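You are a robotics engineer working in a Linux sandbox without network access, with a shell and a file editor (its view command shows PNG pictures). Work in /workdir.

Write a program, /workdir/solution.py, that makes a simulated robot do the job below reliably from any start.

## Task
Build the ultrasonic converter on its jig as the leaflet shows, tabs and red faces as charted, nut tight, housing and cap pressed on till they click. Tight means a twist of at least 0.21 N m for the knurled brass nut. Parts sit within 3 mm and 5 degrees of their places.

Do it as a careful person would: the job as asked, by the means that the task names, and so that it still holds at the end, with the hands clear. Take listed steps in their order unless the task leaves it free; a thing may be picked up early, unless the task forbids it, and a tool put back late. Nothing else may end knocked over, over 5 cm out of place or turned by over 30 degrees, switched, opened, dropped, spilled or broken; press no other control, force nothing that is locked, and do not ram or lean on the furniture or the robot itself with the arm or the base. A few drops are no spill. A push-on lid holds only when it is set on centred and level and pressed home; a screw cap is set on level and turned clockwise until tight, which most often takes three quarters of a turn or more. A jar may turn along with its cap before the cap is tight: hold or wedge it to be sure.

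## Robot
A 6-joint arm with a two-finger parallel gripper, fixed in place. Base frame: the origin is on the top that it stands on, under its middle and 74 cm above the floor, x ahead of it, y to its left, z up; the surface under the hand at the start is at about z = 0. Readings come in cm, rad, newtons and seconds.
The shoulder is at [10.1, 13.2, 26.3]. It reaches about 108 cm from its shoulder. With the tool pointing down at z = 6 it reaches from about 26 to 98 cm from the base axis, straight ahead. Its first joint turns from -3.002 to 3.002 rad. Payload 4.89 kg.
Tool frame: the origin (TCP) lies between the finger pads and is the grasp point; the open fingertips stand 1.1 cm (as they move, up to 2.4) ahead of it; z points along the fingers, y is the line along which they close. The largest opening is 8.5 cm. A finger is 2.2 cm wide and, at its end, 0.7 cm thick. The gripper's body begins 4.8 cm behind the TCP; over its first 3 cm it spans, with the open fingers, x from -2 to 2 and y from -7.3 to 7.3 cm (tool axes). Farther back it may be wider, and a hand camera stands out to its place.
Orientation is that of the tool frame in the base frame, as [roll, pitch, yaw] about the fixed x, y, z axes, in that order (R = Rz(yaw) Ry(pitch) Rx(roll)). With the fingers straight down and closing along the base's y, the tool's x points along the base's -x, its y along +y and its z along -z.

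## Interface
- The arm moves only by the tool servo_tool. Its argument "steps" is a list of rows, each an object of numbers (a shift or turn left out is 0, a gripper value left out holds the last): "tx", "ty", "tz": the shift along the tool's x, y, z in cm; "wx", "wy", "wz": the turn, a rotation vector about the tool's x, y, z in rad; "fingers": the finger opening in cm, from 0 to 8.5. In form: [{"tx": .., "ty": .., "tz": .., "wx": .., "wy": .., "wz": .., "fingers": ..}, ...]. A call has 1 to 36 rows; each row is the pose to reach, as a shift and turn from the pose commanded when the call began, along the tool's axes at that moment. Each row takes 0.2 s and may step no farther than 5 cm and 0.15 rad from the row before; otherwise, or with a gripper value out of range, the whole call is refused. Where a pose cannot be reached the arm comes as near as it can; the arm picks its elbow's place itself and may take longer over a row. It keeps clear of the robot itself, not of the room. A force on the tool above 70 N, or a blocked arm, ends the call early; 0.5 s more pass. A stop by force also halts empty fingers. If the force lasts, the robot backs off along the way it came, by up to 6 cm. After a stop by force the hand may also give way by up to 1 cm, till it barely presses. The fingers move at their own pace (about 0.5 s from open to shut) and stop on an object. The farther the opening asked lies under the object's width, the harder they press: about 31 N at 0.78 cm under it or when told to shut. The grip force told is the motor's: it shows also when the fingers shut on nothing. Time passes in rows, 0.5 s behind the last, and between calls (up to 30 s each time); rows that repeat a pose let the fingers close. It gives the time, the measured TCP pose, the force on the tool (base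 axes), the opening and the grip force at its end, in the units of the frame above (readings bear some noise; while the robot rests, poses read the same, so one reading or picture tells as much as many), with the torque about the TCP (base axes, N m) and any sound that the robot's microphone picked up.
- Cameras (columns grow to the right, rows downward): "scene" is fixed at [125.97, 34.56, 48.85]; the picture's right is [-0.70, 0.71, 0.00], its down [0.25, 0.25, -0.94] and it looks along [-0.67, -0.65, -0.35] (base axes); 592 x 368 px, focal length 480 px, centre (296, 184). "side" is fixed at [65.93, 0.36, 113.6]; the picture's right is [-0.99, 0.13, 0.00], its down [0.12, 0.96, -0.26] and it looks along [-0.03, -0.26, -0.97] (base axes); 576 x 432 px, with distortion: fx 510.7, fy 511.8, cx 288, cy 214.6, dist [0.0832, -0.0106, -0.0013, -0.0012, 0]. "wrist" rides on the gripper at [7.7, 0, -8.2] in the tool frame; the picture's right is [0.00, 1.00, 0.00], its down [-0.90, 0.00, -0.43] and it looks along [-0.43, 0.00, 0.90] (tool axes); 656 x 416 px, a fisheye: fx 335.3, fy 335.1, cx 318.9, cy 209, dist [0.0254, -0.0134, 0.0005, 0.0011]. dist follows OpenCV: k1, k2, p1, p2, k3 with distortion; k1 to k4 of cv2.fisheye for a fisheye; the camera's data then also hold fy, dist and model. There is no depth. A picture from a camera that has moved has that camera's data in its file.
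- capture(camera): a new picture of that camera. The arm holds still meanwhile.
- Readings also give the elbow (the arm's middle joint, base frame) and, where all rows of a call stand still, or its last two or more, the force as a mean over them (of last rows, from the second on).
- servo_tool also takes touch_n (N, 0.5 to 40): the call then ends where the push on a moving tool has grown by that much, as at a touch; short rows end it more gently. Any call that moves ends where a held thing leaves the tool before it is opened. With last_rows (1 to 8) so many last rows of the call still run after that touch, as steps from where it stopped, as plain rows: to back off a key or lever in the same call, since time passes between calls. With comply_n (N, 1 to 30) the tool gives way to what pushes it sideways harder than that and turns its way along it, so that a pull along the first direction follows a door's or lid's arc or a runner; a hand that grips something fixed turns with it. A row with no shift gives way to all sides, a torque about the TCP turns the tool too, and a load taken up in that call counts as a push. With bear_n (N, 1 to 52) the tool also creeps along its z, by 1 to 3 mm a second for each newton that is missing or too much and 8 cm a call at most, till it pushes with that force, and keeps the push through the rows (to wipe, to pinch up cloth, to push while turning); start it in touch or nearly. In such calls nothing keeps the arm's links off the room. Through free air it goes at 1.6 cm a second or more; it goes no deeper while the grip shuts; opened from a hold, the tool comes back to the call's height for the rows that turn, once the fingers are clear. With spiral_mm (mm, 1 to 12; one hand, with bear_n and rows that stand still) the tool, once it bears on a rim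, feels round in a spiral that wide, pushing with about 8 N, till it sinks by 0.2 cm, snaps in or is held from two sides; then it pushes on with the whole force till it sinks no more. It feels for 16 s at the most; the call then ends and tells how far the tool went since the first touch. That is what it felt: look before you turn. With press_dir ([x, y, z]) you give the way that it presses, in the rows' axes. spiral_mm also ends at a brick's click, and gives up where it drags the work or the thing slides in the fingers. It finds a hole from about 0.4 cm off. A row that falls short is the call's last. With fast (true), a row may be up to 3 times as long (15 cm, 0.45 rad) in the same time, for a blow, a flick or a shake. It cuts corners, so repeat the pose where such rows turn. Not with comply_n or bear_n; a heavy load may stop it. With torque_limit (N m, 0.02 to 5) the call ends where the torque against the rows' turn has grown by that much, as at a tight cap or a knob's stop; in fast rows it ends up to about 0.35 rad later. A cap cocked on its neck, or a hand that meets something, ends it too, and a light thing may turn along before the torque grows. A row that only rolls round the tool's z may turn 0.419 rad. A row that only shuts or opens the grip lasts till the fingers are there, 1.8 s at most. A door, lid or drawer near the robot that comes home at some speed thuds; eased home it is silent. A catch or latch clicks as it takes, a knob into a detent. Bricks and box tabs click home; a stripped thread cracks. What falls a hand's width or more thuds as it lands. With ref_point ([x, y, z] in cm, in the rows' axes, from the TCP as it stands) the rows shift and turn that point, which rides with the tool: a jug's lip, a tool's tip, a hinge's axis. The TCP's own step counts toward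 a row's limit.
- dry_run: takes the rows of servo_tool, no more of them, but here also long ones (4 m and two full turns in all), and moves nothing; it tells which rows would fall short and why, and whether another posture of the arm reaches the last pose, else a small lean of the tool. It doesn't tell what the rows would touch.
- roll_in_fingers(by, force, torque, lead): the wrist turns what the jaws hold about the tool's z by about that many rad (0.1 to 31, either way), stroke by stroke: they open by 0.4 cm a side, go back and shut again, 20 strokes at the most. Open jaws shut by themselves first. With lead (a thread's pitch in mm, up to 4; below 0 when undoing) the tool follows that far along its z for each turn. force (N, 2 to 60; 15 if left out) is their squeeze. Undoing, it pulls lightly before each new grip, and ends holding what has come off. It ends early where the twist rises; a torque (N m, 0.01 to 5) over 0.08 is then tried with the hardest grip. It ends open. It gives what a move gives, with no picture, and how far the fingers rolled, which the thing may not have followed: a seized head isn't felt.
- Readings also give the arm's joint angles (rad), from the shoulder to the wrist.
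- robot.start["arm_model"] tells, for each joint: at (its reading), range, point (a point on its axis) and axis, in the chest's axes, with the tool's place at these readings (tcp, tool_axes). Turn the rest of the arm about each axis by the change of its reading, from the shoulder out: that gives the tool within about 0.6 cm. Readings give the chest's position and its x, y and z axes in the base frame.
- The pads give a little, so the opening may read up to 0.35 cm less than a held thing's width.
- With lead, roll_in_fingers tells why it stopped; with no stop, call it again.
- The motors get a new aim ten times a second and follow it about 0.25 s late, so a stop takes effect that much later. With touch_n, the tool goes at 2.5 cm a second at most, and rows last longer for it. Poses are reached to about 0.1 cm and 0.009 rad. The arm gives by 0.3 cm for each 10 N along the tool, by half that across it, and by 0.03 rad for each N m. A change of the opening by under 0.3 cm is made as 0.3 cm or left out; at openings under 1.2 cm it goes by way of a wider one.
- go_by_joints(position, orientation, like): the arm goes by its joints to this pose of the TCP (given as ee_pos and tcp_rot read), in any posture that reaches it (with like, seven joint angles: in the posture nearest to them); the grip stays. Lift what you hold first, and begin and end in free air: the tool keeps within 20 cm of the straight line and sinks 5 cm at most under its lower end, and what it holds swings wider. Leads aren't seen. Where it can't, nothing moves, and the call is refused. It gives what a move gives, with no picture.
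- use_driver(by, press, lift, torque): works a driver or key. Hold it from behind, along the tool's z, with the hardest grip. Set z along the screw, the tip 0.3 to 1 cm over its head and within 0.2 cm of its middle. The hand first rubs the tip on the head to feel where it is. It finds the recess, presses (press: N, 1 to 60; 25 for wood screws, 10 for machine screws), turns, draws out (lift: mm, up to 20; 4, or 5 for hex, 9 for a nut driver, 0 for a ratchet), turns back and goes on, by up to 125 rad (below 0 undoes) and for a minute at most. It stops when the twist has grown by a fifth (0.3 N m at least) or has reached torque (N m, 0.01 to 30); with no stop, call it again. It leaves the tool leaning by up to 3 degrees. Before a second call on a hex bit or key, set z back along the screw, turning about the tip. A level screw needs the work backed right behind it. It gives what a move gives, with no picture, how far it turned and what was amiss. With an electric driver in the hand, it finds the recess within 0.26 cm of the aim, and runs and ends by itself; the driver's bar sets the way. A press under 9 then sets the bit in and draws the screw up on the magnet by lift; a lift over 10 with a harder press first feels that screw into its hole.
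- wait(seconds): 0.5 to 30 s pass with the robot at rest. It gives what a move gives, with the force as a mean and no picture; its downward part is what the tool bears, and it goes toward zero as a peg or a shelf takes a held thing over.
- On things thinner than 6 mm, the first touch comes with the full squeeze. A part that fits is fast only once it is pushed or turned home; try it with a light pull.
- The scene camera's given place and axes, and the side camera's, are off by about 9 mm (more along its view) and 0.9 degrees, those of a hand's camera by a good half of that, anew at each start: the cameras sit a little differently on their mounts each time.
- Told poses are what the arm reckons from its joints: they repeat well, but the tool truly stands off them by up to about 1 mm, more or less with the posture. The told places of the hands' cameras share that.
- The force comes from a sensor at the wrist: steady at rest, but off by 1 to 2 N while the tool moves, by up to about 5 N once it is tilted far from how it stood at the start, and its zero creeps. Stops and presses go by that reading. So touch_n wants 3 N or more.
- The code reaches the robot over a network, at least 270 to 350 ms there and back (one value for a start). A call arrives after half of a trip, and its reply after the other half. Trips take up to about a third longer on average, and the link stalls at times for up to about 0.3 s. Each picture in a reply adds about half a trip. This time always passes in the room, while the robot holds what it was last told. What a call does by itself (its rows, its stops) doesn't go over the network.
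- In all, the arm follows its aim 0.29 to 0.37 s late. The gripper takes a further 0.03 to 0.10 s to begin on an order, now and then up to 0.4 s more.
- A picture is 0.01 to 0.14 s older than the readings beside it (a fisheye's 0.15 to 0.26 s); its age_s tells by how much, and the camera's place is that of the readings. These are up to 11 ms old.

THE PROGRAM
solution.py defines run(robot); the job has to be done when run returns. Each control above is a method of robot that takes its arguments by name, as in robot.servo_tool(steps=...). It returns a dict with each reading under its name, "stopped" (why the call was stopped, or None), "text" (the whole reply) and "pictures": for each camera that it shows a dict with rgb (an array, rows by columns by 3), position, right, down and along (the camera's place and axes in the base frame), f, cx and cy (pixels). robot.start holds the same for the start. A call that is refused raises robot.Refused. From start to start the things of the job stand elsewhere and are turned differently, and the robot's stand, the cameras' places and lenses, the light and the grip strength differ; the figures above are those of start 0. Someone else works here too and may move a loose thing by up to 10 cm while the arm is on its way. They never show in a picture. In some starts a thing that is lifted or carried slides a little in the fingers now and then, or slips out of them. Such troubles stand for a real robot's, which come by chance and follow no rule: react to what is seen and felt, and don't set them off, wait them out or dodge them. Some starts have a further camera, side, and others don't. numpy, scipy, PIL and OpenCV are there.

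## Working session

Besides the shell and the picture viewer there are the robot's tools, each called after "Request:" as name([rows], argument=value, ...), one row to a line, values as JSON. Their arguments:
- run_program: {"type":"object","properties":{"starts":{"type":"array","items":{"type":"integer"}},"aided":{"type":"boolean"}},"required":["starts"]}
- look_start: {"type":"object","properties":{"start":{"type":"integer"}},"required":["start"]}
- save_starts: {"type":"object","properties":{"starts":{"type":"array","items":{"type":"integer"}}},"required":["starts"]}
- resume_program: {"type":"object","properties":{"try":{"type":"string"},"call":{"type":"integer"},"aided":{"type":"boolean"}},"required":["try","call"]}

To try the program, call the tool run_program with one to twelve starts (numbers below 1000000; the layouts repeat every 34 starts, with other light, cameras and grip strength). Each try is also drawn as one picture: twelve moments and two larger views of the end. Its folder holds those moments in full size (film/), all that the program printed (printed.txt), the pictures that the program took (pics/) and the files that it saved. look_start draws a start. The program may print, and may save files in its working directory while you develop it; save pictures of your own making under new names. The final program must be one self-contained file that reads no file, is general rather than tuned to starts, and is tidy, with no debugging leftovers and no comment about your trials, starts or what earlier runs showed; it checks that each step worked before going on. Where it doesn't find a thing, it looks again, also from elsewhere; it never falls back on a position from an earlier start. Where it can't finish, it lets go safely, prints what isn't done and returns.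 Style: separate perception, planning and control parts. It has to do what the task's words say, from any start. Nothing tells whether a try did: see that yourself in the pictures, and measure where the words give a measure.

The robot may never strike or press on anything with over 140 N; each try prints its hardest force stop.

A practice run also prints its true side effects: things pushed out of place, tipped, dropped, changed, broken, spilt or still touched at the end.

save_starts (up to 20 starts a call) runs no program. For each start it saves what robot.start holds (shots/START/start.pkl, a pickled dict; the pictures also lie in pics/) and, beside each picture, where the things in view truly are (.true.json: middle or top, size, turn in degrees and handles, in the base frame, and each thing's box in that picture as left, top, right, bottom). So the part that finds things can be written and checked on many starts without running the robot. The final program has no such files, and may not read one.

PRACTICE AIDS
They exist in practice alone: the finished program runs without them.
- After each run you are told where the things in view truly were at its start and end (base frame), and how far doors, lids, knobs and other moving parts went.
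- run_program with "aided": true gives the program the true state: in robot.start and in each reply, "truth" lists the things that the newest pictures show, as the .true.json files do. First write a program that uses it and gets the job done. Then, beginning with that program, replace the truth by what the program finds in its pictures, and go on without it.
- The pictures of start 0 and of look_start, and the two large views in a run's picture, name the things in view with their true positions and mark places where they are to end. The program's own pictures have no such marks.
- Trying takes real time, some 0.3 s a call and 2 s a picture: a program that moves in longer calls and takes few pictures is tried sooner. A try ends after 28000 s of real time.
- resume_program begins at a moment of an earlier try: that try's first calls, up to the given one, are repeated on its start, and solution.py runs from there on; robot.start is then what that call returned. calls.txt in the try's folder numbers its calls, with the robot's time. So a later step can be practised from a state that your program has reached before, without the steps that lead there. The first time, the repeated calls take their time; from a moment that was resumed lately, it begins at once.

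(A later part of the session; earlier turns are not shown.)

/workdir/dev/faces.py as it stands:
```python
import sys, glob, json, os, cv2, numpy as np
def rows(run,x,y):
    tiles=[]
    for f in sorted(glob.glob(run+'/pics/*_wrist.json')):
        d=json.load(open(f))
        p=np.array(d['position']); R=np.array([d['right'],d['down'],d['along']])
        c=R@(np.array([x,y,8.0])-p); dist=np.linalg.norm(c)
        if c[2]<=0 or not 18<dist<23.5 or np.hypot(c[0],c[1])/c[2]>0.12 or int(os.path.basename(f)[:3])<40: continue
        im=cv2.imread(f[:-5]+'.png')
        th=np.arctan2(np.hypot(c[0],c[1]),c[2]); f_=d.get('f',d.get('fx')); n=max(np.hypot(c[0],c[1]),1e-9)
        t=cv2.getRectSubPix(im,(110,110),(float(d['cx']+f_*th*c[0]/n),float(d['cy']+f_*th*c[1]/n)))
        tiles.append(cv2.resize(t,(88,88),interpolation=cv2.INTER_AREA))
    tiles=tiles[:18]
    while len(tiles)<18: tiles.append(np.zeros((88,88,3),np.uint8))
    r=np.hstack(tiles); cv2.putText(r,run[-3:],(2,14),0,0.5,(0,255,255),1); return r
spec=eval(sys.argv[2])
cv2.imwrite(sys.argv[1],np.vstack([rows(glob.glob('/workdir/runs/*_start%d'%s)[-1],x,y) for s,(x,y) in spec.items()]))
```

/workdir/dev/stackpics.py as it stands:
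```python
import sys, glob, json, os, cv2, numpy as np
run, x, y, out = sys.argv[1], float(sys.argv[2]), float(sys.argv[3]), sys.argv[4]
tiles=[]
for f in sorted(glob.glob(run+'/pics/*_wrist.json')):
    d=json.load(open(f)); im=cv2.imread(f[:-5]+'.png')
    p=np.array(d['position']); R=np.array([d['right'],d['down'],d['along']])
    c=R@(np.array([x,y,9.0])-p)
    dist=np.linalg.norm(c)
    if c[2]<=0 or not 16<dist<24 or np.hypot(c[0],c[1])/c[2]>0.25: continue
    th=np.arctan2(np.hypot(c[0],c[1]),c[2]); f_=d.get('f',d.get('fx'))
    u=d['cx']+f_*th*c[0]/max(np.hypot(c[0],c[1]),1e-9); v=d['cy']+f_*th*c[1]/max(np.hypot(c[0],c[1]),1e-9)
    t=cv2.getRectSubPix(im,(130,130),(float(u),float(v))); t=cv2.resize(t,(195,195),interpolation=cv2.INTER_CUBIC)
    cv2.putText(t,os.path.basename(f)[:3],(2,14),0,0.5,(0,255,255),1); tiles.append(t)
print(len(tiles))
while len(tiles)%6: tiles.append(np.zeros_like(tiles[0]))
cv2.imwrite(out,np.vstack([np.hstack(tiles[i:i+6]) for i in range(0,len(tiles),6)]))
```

Request:
run_program(starts=[262,263,264,265,266,267,268,269,270,271,272,273])

```text
start 262: the program ran to its end; ended at 1035 s after 364 calls; force stops 0; side effects: none; picture: runs/039_start262/film.png
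truly, at the start (base frame, cm): white insulating sleeve middle [18.7, -38.9, 3.5], turned -87.0 degrees; copper electrode middle [10.0, -69.9, 2.6], turned 88.0 degrees; piezo ring middle [12.2, -27.2, 2.3], turned -87.0 degrees; copper electrode middle [16.0, -69.4, 2.6], turned -68.0 degrees; piezo ring middle [18.2, -26.9, 2.3], turned -87.0 degrees; copper electrode middle [11.6, -79.4, 2.6], turned 115.0 degrees; piezo ring middle [18.4, -32.9, 2.3], turned -87.0 degrees; copper electrode middle [17.6, -78.8, 2.6], turned -88.0 degrees; piezo ring middle [12.5, -33.1, 2.3], turned -87.0 degrees; steel back mass middle [32.2, -21.0, 1.1], turned 7.0 degrees; thick washer middle [12.7, -39.1, 2.1], turned -87.0 degrees; knurled brass nut middle [31.1, -31.6, 0.6], turned -12.0 degrees; black converter housing middle [18.8, -91.8, 2.9], turned 5.0 degrees; red dust cap middle [38.4, -88.2, 0.8], turned -4.0 degrees
truly, at the end (base frame, cm): white insulating sleeve middle [22.5, -53.9, 7.5], turned -72.0 degrees; copper electrode middle [22.5, -54.1, 8.8], turned -91.0 degrees; piezo ring middle [22.5, -53.9, 6.4], turned -132.0 degrees; copper electrode middle [22.5, -53.7, 8.1], turned 91.0 degrees; piezo ring middle [22.5, -54.0, 7.2], turned -67.0 degrees; copper electrode middle [22.6, -53.7, 6.6], turned 93.0 degrees; piezo ring middle [22.5, -53.9, 7.9], turned -42.0 degrees; copper electrode middle [22.5, -54.2, 7.3], turned -91.0 degrees; piezo ring middle [22.5, -54.0, 8.7], turned -70.0 degrees; steel back mass middle [22.5, -53.9, 10.1], turned -23.0 degrees; thick washer middle [22.5, -53.9, 11.3], turned -69.0 degrees; knurled brass nut middle [22.5, -54.0, 12.0], turned -45.0 degrees; black converter housing middle [22.5, -54.0, 10.0], turned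 -178.0 degrees; red dust cap middle [22.5, -54.0, 14.8], turned -157.0 degrees; ring board middle [15.4, -33.0, 1.2], turned -87.0 degrees; electrode board middle [13.8, -74.4, 1.2], turned -80.0 degrees
housing: it slipped out of the fingers
The converter is built.

start 263: the program ran to its end; ended at 992 s after 344 calls; force stops 0; side effects: none; picture: runs/039_start263/film.png
truly, at the start (base frame, cm): white insulating sleeve middle [65.9, -25.7, 3.5], turned 164.0 degrees; copper electrode middle [32.0, -21.9, 2.6], turned -22.0 degrees; piezo ring middle [79.1, -23.3, 2.3], turned 164.0 degrees; copper electrode middle [30.5, -27.7, 2.6], turned -178.0 degrees; piezo ring middle [77.4, -29.1, 2.3], turned 164.0 degrees; copper electrode middle [22.5, -20.1, 2.6], turned 5.0 degrees; piezo ring middle [71.7, -27.4, 2.3], turned 164.0 degrees; copper electrode middle [21.0, -26.0, 2.6], turned 162.0 degrees; piezo ring middle [73.3, -21.6, 2.3], turned 164.0 degrees; steel back mass middle [91.8, -28.3, 1.1], turned -167.0 degrees; thick washer middle [67.6, -19.9, 2.1], turned 164.0 degrees; knurled brass nut middle [77.8, -41.0, 0.6], turned 95.0 degrees; black converter housing middle [29.2, -39.3, 2.9], turned -107.0 degrees; red dust cap middle [12.4, -22.5, 0.8], turned -99.0 degrees; stack chart middle [26.0, -53.5, 13.3], turned 169.0 degrees
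truly, at the end (base frame, cm): white insulating sleeve middle [51.0, -27.5, 7.5], turned -168.0 degrees; copper electrode middle [50.8, -27.5, 8.8], turned 179.0 degrees; piezo ring middle [51.0, -27.5, 6.4], turned -137.0 degrees; copper electrode middle [51.3, -27.5, 8.1], turned 0.0 degrees; piezo ring middle [50.9, -27.5, 8.6], turned -154.0 degrees; copper electrode middle [50.8, -27.5, 7.3], turned 179.0 degrees; piezo ring middle [50.9, -27.5, 7.9], turned -167.0 degrees; copper electrode middle [51.2, -27.5, 6.6], turned 2.0 degrees; piezo ring middle [50.9, -27.5, 7.2], turned -138.0 degrees; steel back mass middle [51.0, -27.5, 10.1], turned -138.0 degrees; thick washer middle [51.0, -27.4, 11.3], turned -161.0 degrees; knurled brass nut middle [51.0, -27.5, 12.0], turned 94.0 degrees; black converter housing middle [51.0, -27.5, 10.0], turned 166.0 degrees; red dust cap middle [51.0, -27.5, 14.8], turned -21.0 degrees; ring board middle [72.5, -24.5, 1.2], turned 164.0 degrees; electrode board middle [26.5, -23.9, 1.2], turned 170.0 degrees
The converter is built.

start 264: the program ran to its end; ended at 1004 s after 375 calls; force stops 0; side effects: none; picture: runs/039_start264/film.png
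truly, at the start (base frame, cm): white insulating sleeve middle [68.3, -27.2, 3.5], turned 178.0 degrees; copper electrode middle [34.5, -26.6, 2.6], turned -12.0 degrees; piezo ring middle [80.5, -21.6, 2.3], turned 178.0 degrees; copper electrode middle [34.1, -32.6, 2.6], turned -168.0 degrees; piezo ring middle [80.3, -27.6, 2.3], turned 178.0 degrees; copper electrode middle [24.9, -26.4, 2.6], turned 15.0 degrees; piezo ring middle [74.3, -27.4, 2.3], turned 178.0 degrees; copper electrode middle [24.5, -32.5, 2.6], turned 172.0 degrees; piezo ring middle [74.5, -21.4, 2.3], turned 178.0 degrees; steel back mass middle [72.3, -40.2, 1.1], turned -114.0 degrees; thick washer middle [68.5, -21.2, 2.1], turned 178.0 degrees; knurled brass nut middle [59.7, -35.8, 0.6], turned 171.0 degrees; black converter housing middle [34.4, -44.2, 2.9], turned -99.0 degrees; red dust cap middle [29.7, -16.0, 0.8], turned 14.0 degrees; stack chart middle [25.0, -57.8, 13.3], turned 173.0 degrees; electrode board middle [29.5, -29.5, 1.2], turned -180.0 degrees
truly, at the end (base frame, cm): white insulating sleeve middle [51.0, -27.5, 7.5], turned -150.0 degrees; copper electrode middle [50.8, -27.5, 8.8], turned 180.0 degrees; piezo ring middle [51.0, -27.5, 6.4], turned -138.0 degrees; copper electrode middle [50.8, -27.5, 7.3], turned 180.0 degrees; piezo ring middle [51.0, -27.5, 8.7], turned -159.0 degrees; copper electrode middle [51.3, -27.5, 8.1], turned 1.0 degrees; piezo ring middle [51.0, -27.5, 7.9], turned -155.0 degrees; copper electrode middle [51.3, -27.5, 6.6], turned 1.0 degrees; piezo ring middle [51.0, -27.5, 7.2], turned -138.0 degrees; steel back mass middle [51.0, -27.5, 10.1], turned -71.0 degrees; thick washer middle [51.0, -27.5, 11.3], turned -160.0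 degrees; knurled brass nut middle [51.0, -27.5, 12.0], turned -127.0 degrees; black converter housing middle [51.0, -27.5, 10.0], turned -105.0 degrees; red dust cap middle [51.0, -27.5, 14.8], turned 68.0 degrees; electrode board middle [29.5, -29.5, 1.2], turned 180.0 degrees; ring board middle [74.4, -24.4, 1.2], turned 178.0 degrees
housing: it slipped out of the fingers
cap: it slipped out of the fingers
The converter is built.

start 265: the program ran to its end; ended at 1064 s after 385 calls; force stops 0; side effects: none; picture: runs/039_start265/film.png
truly, at the start (base frame, cm): white insulating sleeve middle [70.2, -9.6, 3.5], turned -160.0 degrees; copper electrode middle [33.0, -10.6, 2.6], turned 17.0 degrees; piezo ring middle [79.5, 0.1, 2.3], turned -160.0 degrees; copper electrode middle [35.5, -16.1, 2.6], turned -139.0 degrees; piezo ring middle [81.5, -5.5, 2.3], turned -160.0 degrees; copper electrode middle [24.6, -15.2, 2.6], turned 44.0 degrees; piezo ring middle [75.9, -7.6, 2.3], turned -160.0 degrees; copper electrode middle [27.1, -20.7, 2.6], turned -159.0 degrees; piezo ring middle [73.8, -2.0, 2.3], turned -160.0 degrees; steel back mass middle [68.6, -20.7, 1.1], turned -16.0 degrees; thick washer middle [68.2, -4.0, 2.1], turned -160.0 degrees; knurled brass nut middle [54.3, 4.6, 0.6], turned -62.0 degrees; black converter housing middle [39.7, 11.2, 2.9], turned -45.0 degrees; red dust cap middle [16.3, 9.9, 0.8], turned -116.0 degrees; stack chart middle [29.2, -38.2, 13.3], turned -180.0 degrees; leaflet middle [81.6, -34.3, 13.3], turned -180.0 degrees
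truly, at the end (base frame, cm): white insulating sleeve middle [51.0, -7.5, 7.5], turned -147.0 degrees; copper electrode middle [50.7, -7.5, 7.3], turned 179.0 degrees; piezo ring middle [50.9, -7.5, 6.4], turned -129.0 degrees; copper electrode middle [51.3, -7.5, 6.6], turned 1.0 degrees; piezo ring middle [50.9, -7.5, 7.2], turned -150.0 degrees; copper electrode middle [50.7, -7.5, 8.8], turned 179.0 degrees; piezo ring middle [50.9, -7.4, 7.9], turned -130.0 degrees; copper electrode middle [51.2, -7.5, 8.1], turned 2.0 degrees; piezo ring middle [50.9, -7.4, 8.7], turned -146.0 degrees; steel back mass middle [51.0, -7.5, 10.1], turned 29.0 degrees; thick washer middle [51.0, -7.6, 11.3], turned -145.0 degrees; knurled brass nut middle [51.0, -7.5, 12.0], turned -62.0 degrees; black converter housing middle [51.0, -7.5, 10.0], turned 15.0 degrees; red dust cap middle [51.0, -7.5, 14.8], turned -112.0 degrees; electrode board middle [30.0, -15.6, 1.2], turned -151.0 degrees; ring board middle [74.9, -4.8, 1.2], turned -160.0 degrees
ring 2: it slipped out of the fingers
electrode 4: it slipped out of the fingers
nut: it slipped out of the fingers
The converter is built.

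start 266: the program ran to its end; ended at 989 s after 365 calls; force stops 0; side effects: none; picture: runs/039_start266/film.png
truly, at the start (base frame, cm): white insulating sleeve middle [17.2, 48.4, 3.5], turned -119.0 degrees; copper electrode middle [31.2, 23.3, 2.6], turned 94.0 degrees; piezo ring middle [17.7, 61.8, 2.3], turned -119.0 degrees; copper electrode middle [37.1, 24.5, 2.6], turned -62.0 degrees; piezo ring middle [22.9, 59.0, 2.3], turned -119.0 degrees; copper electrode middle [33.8, 14.0, 2.6], turned 121.0 degrees; piezo ring middle [20.1, 53.7, 2.3], turned -119.0 degrees; copper electrode middle [39.7, 15.2, 2.6], turned -82.0 degrees; piezo ring middle [14.8, 56.6, 2.3], turned -119.0 degrees; steel back mass middle [29.8, 75.8, 1.1], turned 68.0 degrees; thick washer middle [11.9, 51.3, 2.1], turned -119.0 degrees; knurled brass nut middle [26.4, 81.8, 0.6], turned -33.0 degrees; black converter housing middle [35.4, -4.4, 2.9], turned -128.0 degrees; red dust cap middle [16.4, 35.0, 0.8], turned -78.0 degrees; stack chart middle [56.0, 17.0, 13.3], turned -89.0 degrees; electrode board middle [35.4, 19.2, 1.2], turned -74.0 degrees
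truly, at the end (base frame, cm): white insulating sleeve middle [27.5, 41.0, 7.5], turned -89.0 degrees; copper electrode middle [27.5, 40.7, 8.8], turned -89.0 degrees; piezo ring middle [27.5, 41.1, 6.4], turned -133.0 degrees; copper electrode middle [27.5, 40.8, 7.3], turned -89.0 degrees; piezo ring middle [27.5, 41.1, 7.2], turned -88.0 degrees; copper electrode middle [27.5, 41.3, 8.1], turned 90.0 degrees; piezo ring middle [27.5, 41.0, 7.9], turned -134.0 degrees; copper electrode middle [27.5, 41.3, 6.6], turned 91.0 degrees; piezo ring middle [27.4, 41.0, 8.7], turned -89.0 degrees; steel back mass middle [27.5, 41.0, 10.1], turned 98.0 degrees; thick washer middle [27.5, 41.0, 11.3], turned -112.0 degrees; knurled brass nut middle [27.5, 41.0, 12.0], turned -22.0 degrees; black converter housing middle [27.5, 41.0, 10.0], turned -33.0 degrees; red dust cap middle [27.5, 41.0, 14.8], turned -67.0 degrees; ring board middle [17.4, 55.1, 1.2], turned -119.0 degrees; electrode board middle [35.4, 19.2, 1.2], turned -74.0 degrees
electrode 4: it slipped out of the fingers
The converter is built.

start 267: the program ran to its end; ended at 955 s after 337 calls; force stops 0; side effects: none; picture: runs/039_start267/film.png
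truly, at the start (base frame, cm): white insulating sleeve middle [15.6, 56.7, 3.5], turned -129.0 degrees; copper electrode middle [16.5, 34.1, 2.6], turned 66.0 degrees; piezo ring middle [18.4, 69.8, 2.3], turned -129.0 degrees; copper electrode middle [22.2, 32.3, 2.6], turned -90.0 degrees; piezo ring middle [23.1, 66.1, 2.3], turned -129.0 degrees; copper electrode middle [14.3, 24.8, 2.6], turned 93.0 degrees; piezo ring middle [19.3, 61.4, 2.3], turned -129.0 degrees; copper electrode middle [20.1, 23.0, 2.6], turned -110.0 degrees; piezo ring middle [14.6, 65.2, 2.3], turned -129.0 degrees; steel back mass middle [21.2, 83.2, 1.1], turned -87.0 degrees; thick washer middle [10.9, 60.5, 2.1], turned -129.0 degrees; knurled brass nut middle [34.2, 69.9, 0.6], turned 140.0 degrees; black converter housing middle [37.0, 3.9, 2.9], turned -107.0 degrees; red dust cap middle [39.1, 54.9, 0.8], turned 127.0 degrees; ring board middle [17.0, 63.3, 1.2], turned -129.0 degrees
truly, at the end (base frame, cm): white insulating sleeve middle [27.5, 51.0, 7.5], turned -99.0 degrees; copper electrode middle [27.5, 51.1, 8.1], turned 91.0 degrees; piezo ring middle [27.5, 51.0, 6.4], turned -128.0 degrees; copper electrode middle [27.5, 50.8, 8.8], turned -90.0 degrees; piezo ring middle [27.5, 50.9, 8.7], turned -114.0 degrees; copper electrode middle [27.5, 51.2, 6.6], turned 90.0 degrees; piezo ring middle [27.5, 50.9, 7.9], turned -100.0 degrees; copper electrode middle [27.5, 50.7, 7.3], turned -89.0 degrees; piezo ring middle [27.5, 50.9, 7.2], turned -128.0 degrees; steel back mass middle [27.4, 51.0, 10.1], turned -74.0 degrees; thick washer middle [27.5, 51.0, 11.3], turned -115.0 degrees; knurled brass nut middle [27.5, 51.0, 12.0], turned 138.0 degrees; black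 converter housing middle [27.5, 51.0, 10.0], turned 121.0 degrees; red dust cap middle [27.5, 51.0, 14.8], turned 149.0 degrees; ring board middle [17.0, 63.3, 1.2], turned -129.0 degrees; electrode board middle [18.3, 28.6, 1.2], turned -102.0 degrees
The converter is built.

start 268: the program ran to its end; ended at 1002 s after 375 calls; force stops 0; side effects: none; picture: runs/039_start268/film.png
truly, at the start (base frame, cm): white insulating sleeve middle [66.1, -25.8, 3.5], turned -164.0 degrees; copper electrode middle [36.0, -27.7, 2.6], turned -11.0 degrees; piezo ring middle [76.0, -16.7, 2.3], turned -164.0 degrees; copper electrode middle [35.7, -33.7, 2.6], turned -167.0 degrees; piezo ring middle [77.6, -22.5, 2.3], turned -164.0 degrees; copper electrode middle [26.4, -27.8, 2.6], turned 16.0 degrees; piezo ring middle [71.9, -24.1, 2.3], turned -164.0 degrees; copper electrode middle [26.1, -33.8, 2.6], turned 173.0 degrees; piezo ring middle [70.2, -18.4, 2.3], turned -164.0 degrees; steel back mass middle [87.2, -33.8, 1.1], turned -63.0 degrees; thick washer middle [64.4, -20.0, 2.1], turned -164.0 degrees; knurled brass nut middle [94.9, -28.8, 0.6], turned 124.0 degrees; black converter housing middle [11.7, -34.0, 2.9], turned -19.0 degrees; red dust cap middle [38.1, -10.3, 0.8], turned -146.0 degrees; ring board middle [71.0, -21.3, 1.2], turned -164.0 degrees
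truly, at the end (base frame, cm): white insulating sleeve middle [51.0, -27.5, 7.5], turned -131.0 degrees; copper electrode middle [50.8, -27.5, 7.3], turned -179.0 degrees; piezo ring middle [50.9, -27.5, 6.4], turned -134.0 degrees; copper electrode middle [50.7, -27.4, 8.8], turned -179.0 degrees; piezo ring middle [50.9, -27.5, 8.7], turned -135.0 degrees; piezo ring middle [50.9, -27.5, 7.9], turned -129.0 degrees; copper electrode middle [51.2, -27.5, 6.6], turned 1.0 degrees; piezo ring middle [50.9, -27.5, 7.2], turned -135.0 degrees; steel back mass middle [50.9, -27.5, 10.1], turned -28.0 degrees; thick washer middle [51.0, -27.5, 11.3], turned -137.0 degrees; knurled brass nut middle [51.0, -27.5, 12.0], turned 126.0 degrees; black converter housing middle [51.0, -27.5, 10.0], turned 2.0 degrees; red dust cap middle [51.0, -27.5, 14.8], turned -112.0 degrees; electrode board middle [31.1, -30.7, 1.2], turned -179.0 degrees; ring board middle [71.0, -21.3, 1.2], turned -164.0 degrees; stack chart middle [29.1, -60.9, 13.3], turned -179.0 degrees
back mass: it slipped out of the fingers
nut: it slipped out of the fingers
The converter is built.

start 269: the program ran to its end; ended at 904 s after 321 calls; force stops 0; side effects: none; picture: runs/039_start269/film.png
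truly, at the start (base frame, cm): white insulating sleeve middle [32.1, -27.7, 3.5], turned -69.0 degrees; copper electrode middle [21.0, -62.7, 2.6], turned 70.0 degrees; piezo ring middle [22.2, -18.7, 2.3], turned -69.0 degrees; copper electrode middle [26.9, -64.0, 2.6], turned -86.0 degrees; piezo ring middle [27.8, -16.5, 2.3], turned -69.0 degrees; copper electrode middle [19.6, -72.2, 2.6], turned 97.0 degrees; piezo ring middle [30.0, -22.1, 2.3], turned -69.0 degrees; copper electrode middle [25.5, -73.5, 2.6], turned -106.0 degrees; piezo ring middle [24.4, -24.3, 2.3], turned -69.0 degrees; steel back mass middle [40.6, -20.0, 1.1], turned 174.0 degrees; thick washer middle [26.5, -29.9, 2.1], turned -69.0 degrees; knurled brass nut middle [39.1, -39.1, 0.6], turned 34.0 degrees; black converter housing middle [24.8, -87.5, 2.9], turned 151.0 degrees; red dust cap middle [42.9, -64.0, 0.8], turned -165.0 degrees; leaflet middle [56.0, -24.5, 13.3], turned -91.0 degrees; ring board middle [27.2, -23.2, 1.2], turned -69.0 degrees
truly, at the end (base frame, cm): white insulating sleeve middle [27.5, -49.0, 7.5], turned -92.0 degrees; copper electrode middle [27.5, -49.2, 7.3], turned -89.0 degrees; piezo ring middle [27.5, -49.0, 7.9], turned -83.0 degrees; copper electrode middle [27.5, -49.2, 8.8], turned -90.0 degrees; piezo ring middle [27.5, -49.0, 7.2], turned -127.0 degrees; copper electrode middle [27.5, -48.8, 6.6], turned 92.0 degrees; piezo ring middle [27.5, -48.9, 6.4], turned -128.0 degrees; copper electrode middle [27.5, -48.8, 8.1], turned 89.0 degrees; piezo ring middle [27.6, -49.0, 8.7], turned -84.0 degrees; steel back mass middle [27.5, -49.0, 10.1], turned 128.0 degrees; thick washer middle [27.5, -49.0, 11.3], turned -79.0 degrees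; knurled brass nut middle [27.5, -49.0, 12.0], turned -19.0 degrees; black converter housing middle [27.5, -49.0, 10.0], turned -135.0 degrees; red dust cap middle [27.5, -49.0, 14.8], turned -180.0 degrees; electrode board middle [23.2, -68.1, 1.2], turned -98.0 degrees; ring board middle [27.2, -23.2, 1.2], turned -69.0 degrees
The converter is built.

start 270: the program ran to its end; ended at 968 s after 348 calls; force stops 0; side effects: none; picture: runs/039_start270/film.png
truly, at the start (base frame, cm): white insulating sleeve middle [25.0, -39.1, 3.5], turned -97.0 degrees; copper electrode middle [6.6, -73.6, 2.6], turned 81.0 degrees; piezo ring middle [20.6, -26.5, 2.3], turned -97.0 degrees; copper electrode middle [12.6, -73.8, 2.6], turned -75.0 degrees; piezo ring middle [26.5, -27.2, 2.3], turned -97.0 degrees; copper electrode middle [7.0, -83.2, 2.6], turned 108.0 degrees; piezo ring middle [25.8, -33.2, 2.3], turned -97.0 degrees; copper electrode middle [13.0, -83.3, 2.6], turned -95.0 degrees; piezo ring middle [19.8, -32.4, 2.3], turned -97.0 degrees; steel back mass middle [8.3, -40.2, 1.1], turned 38.0 degrees; thick washer middle [19.1, -38.4, 2.1], turned -97.0 degrees; knurled brass nut middle [27.9, -6.5, 0.6], turned -18.0 degrees; black converter housing middle [23.8, -86.3, 2.9], turned 115.0 degrees; red dust cap middle [24.9, -67.9, 0.8], turned -103.0 degrees; leaflet middle [44.4, -22.7, 13.3], turned -84.0 degrees; ring board middle [22.8, -32.8, 1.2], turned -97.0 degrees
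truly, at the end (base frame, cm): white insulating sleeve middle [17.5, -54.0, 7.5], turned -115.0 degrees; copper electrode middle [17.5, -53.7, 8.1], turned 89.0 degrees; piezo ring middle [17.5, -54.0, 6.4], turned -54.0 degrees; copper electrode middle [17.5, -54.3, 7.3], turned -88.0 degrees; piezo ring middle [17.5, -53.9, 7.2], turned -113.0 degrees; copper electrode middle [17.5, -53.8, 6.6], turned 90.0 degrees; piezo ring middle [17.4, -53.9, 7.9], turned -143.0 degrees; copper electrode middle [17.5, -54.2, 8.8], turned -89.0 degrees; piezo ring middle [17.5, -53.9, 8.7], turned -68.0 degrees; steel back mass middle [17.5, -54.0, 10.1], turned -38.0 degrees; thick washer middle [17.5, -54.0, 11.3], turned -98.0 degrees; knurled brass nut middle [17.5, -54.0, 12.0], turned -32.0 degrees; black converter housing middle [17.5, -54.0, 10.0], turned 157.0 degrees; red dust cap middle [17.5, -54.0, 14.8], turned -114.0 degrees; ring board middle [22.8, -32.8, 1.2], turned -97.0 degrees; electrode board middle [9.8, -78.5, 1.2], turned -87.0 degrees
The converter is built.

start 271: the program ran to its end; ended at 1038 s after 373 calls; force stops 0; side effects: none; picture: runs/039_start271/film.png
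truly, at the start (base frame, cm): white insulating sleeve middle [24.0, -34.9, 3.5], turned -86.0 degrees; copper electrode middle [21.5, -68.8, 2.6], turned 64.0 degrees; piezo ring middle [17.3, -23.3, 2.3], turned -86.0 degrees; copper electrode middle [27.2, -70.7, 2.6], turned -92.0 degrees; piezo ring middle [23.3, -22.9, 2.3], turned -86.0 degrees; copper electrode middle [19.0, -78.0, 2.6], turned 91.0 degrees; piezo ring middle [23.6, -28.9, 2.3], turned -86.0 degrees; copper electrode middle [24.7, -80.0, 2.6], turned -112.0 degrees; piezo ring middle [17.7, -29.3, 2.3], turned -86.0 degrees; steel back mass middle [37.3, -38.2, 1.1], turned -140.0 degrees; thick washer middle [18.0, -35.3, 2.1], turned -86.0 degrees; knurled brass nut middle [33.3, -12.7, 0.6], turned -79.0 degrees; black converter housing middle [31.2, -95.7, 2.9], turned 19.0 degrees; red dust cap middle [17.9, -95.8, 0.8], turned 115.0 degrees; stack chart middle [53.0, -75.1, 13.3], turned -94.0 degrees; electrode board middle [23.1, -74.4, 1.2], turned -104.0 degrees
truly, at the end (base frame, cm): copper electrode middle [22.5, -49.2, 7.3], turned -90.0 degrees; piezo ring middle [22.5, -49.0, 6.4], turned -131.0 degrees; copper electrode middle [22.5, -49.1, 8.8], turned -90.0 degrees; piezo ring middle [22.5, -48.9, 7.2], turned -107.0 degrees; copper electrode middle [22.5, -48.7, 6.6], turned 89.0 degrees; piezo ring middle [22.5, -48.9, 7.9], turned -41.0 degrees; copper electrode middle [22.5, -48.7, 8.1], turned 91.0 degrees; piezo ring middle [22.4, -49.0, 8.7], turned -68.0 degrees; steel back mass middle [22.5, -49.0, 10.1], turned -169.0 degrees; knurled brass nut middle [22.5, -49.0, 12.0], turned -149.0 degrees; black converter housing middle [22.5, -49.0, 10.0], turned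 -105.0 degrees; red dust cap middle [22.5, -49.0, 14.8], turned -112.0 degrees; ring board middle [20.7, -29.1, 1.2], turned -86.0 degrees; electrode board middle [23.1, -74.4, 1.2], turned -104.0 degrees; leaflet middle [53.7, -26.9, 13.3], turned -95.0 degrees
ring 4: it slipped out of the fingers
The converter is built.

start 272: the program ran to its end; ended at 991 s after 340 calls; force stops 0; side effects: none; picture: runs/039_start272/film.png
truly, at the start (base frame, cm): white insulating sleeve middle [64.3, -34.5, 3.5], turned 151.0 degrees; copper electrode middle [33.6, -18.4, 2.6], turned -5.0 degrees; piezo ring middle [77.7, -35.1, 2.3], turned 151.0 degrees; copper electrode middle [33.8, -24.5, 2.6], turned -161.0 degrees; piezo ring middle [74.8, -40.3, 2.3], turned 151.0 degrees; copper electrode middle [24.0, -19.5, 2.6], turned 22.0 degrees; piezo ring middle [69.5, -37.4, 2.3], turned 151.0 degrees; copper electrode middle [24.3, -25.6, 2.6], turned 179.0 degrees; piezo ring middle [72.4, -32.2, 2.3], turned 151.0 degrees; steel back mass middle [95.1, -24.7, 1.1], turned 48.0 degrees; thick washer middle [67.2, -29.3, 2.1], turned 151.0 degrees; knurled brass nut middle [96.0, -36.0, 0.6], turned -17.0 degrees; black converter housing middle [35.6, -37.4, 2.9], turned -55.0 degrees; red dust cap middle [50.0, -8.4, 0.8], turned 18.0 degrees; stack chart middle [29.5, -60.0, 13.3], turned -178.0 degrees; electrode board middle [28.9, -22.0, 1.2], turned -173.0 degrees
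truly, at the end (base frame, cm): white insulating sleeve middle [51.0, -27.5, 7.5], turned -164.0 degrees; copper electrode middle [51.2, -27.5, 8.1], turned 1.0 degrees; piezo ring middle [50.9, -27.5, 6.4], turned -134.0 degrees; copper electrode middle [50.8, -27.5, 8.8], turned -179.0 degrees; piezo ring middle [50.9, -27.5, 7.2], turned -162.0 degrees; copper electrode middle [51.2, -27.5, 6.6], turned 0.0 degrees; piezo ring middle [51.0, -27.5, 7.9], turned -133.0 degrees; copper electrode middle [50.8, -27.5, 7.3], turned -180.0 degrees; piezo ring middle [51.0, -27.5, 8.7], turned -179.0 degrees; steel back mass middle [51.0, -27.5, 10.1], turned 167.0 degrees; thick washer middle [50.9, -27.5, 11.3], turned -179.0 degrees; knurled brass nut middle [51.0, -27.5, 12.0], turned 135.0 degrees; black converter housing middle [51.0, -27.5, 10.0], turned 166.0 degrees; red dust cap middle [51.0, -27.5, 14.8], turned 50.0 degrees; ring board middle [71.0, -34.8, 1.2], turned 151.0 degrees; electrode board middle [28.9, -22.0, 1.2], turned -173.0 degrees
The converter is built.

start 273: the program ran to its end; ended at 1070 s after 389 calls; force stops 0; side effects: none; picture: runs/039_start273/film.png
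truly, at the start (base frame, cm): white insulating sleeve middle [36.8, -20.4, 3.5], turned -91.0 degrees; copper electrode middle [19.7, -53.2, 2.6], turned 56.0 degrees; piezo ring middle [31.0, -8.3, 2.3], turned -91.0 degrees; copper electrode middle [25.1, -55.9, 2.6], turned -100.0 degrees; piezo ring middle [37.0, -8.4, 2.3], turned -91.0 degrees; copper electrode middle [16.0, -62.1, 2.6], turned 83.0 degrees; piezo ring middle [36.9, -14.4, 2.3], turned -91.0 degrees; copper electrode middle [21.5, -64.8, 2.6], turned -120.0 degrees; piezo ring middle [30.9, -14.3, 2.3], turned -91.0 degrees; steel back mass middle [35.5, 3.1, 1.1], turned -129.0 degrees; thick washer middle [30.8, -20.3, 2.1], turned -91.0 degrees; knurled brass nut middle [20.9, -22.9, 0.6], turned -114.0 degrees; black converter housing middle [30.8, -80.3, 2.9], turned 6.0 degrees; red dust cap middle [35.5, -60.9, 0.8], turned 133.0 degrees; leaflet middle [55.9, -11.4, 13.3], turned -103.0 degrees
truly, at the end (base frame, cm): white insulating sleeve middle [27.5, -39.0, 7.5], turned -121.0 degrees; copper electrode middle [27.5, -39.3, 7.3], turned -88.0 degrees; piezo ring middle [27.5, -38.9, 7.9], turned -149.0 degrees; copper electrode middle [27.5, -39.2, 8.8], turned -88.0 degrees; piezo ring middle [27.5, -38.9, 7.2], turned -157.0 degrees; copper electrode middle [27.5, -38.8, 8.1], turned 89.0 degrees; piezo ring middle [27.5, -39.0, 6.4], turned -136.0 degrees; copper electrode middle [27.5, -38.7, 6.6], turned 91.0 degrees; piezo ring middle [27.5, -38.9, 8.7], turned -120.0 degrees; steel back mass middle [27.5, -39.0, 10.1], turned 157.0 degrees; knurled brass nut middle [27.5, -39.0, 12.0], turned -49.0 degrees; black converter housing middle [27.5, -39.0, 10.0], turned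 -15.0 degrees; red dust cap middle [27.5, -39.0, 14.8], turned 112.0 degrees; ring board middle [33.9, -14.3, 1.2], turned -91.0 degrees; electrode board middle [20.6, -59.0, 1.2], turned -112.0 degrees; leaflet middle [55.9, -11.4, 13.3], turned -103.0 degrees
ring 1: it slipped out of the fingers
ring 2: it slipped out of the fingers
The converter is built.
```

```bash
cd /workdir/dev; export OMP_NUM_THREADS=1; python faces.py faces39.png "{262:(22.5,-54),263:(51,-27.5),264:(51,-27.5),265:(51,-7.5),266:(27.5,41),267:(27.5,51),268:(51,-27.5),269:(27.5,-49),270:(17.5,-54),271:(22.5,-49),272:(51,-27.5),273:(27.5,-39)}"; python stackpics.py ../runs/039_start268 51 -27.5 s268.png; python stackpics.py ../runs/039_start271 22.5 -49 s271.png; python stackpics.py ../runs/039_start273 27.5 -39 s273.png; cmp ../runs/039_start268/solution.py ../solution.py && echo same
```

```text
42
44
42
same
```

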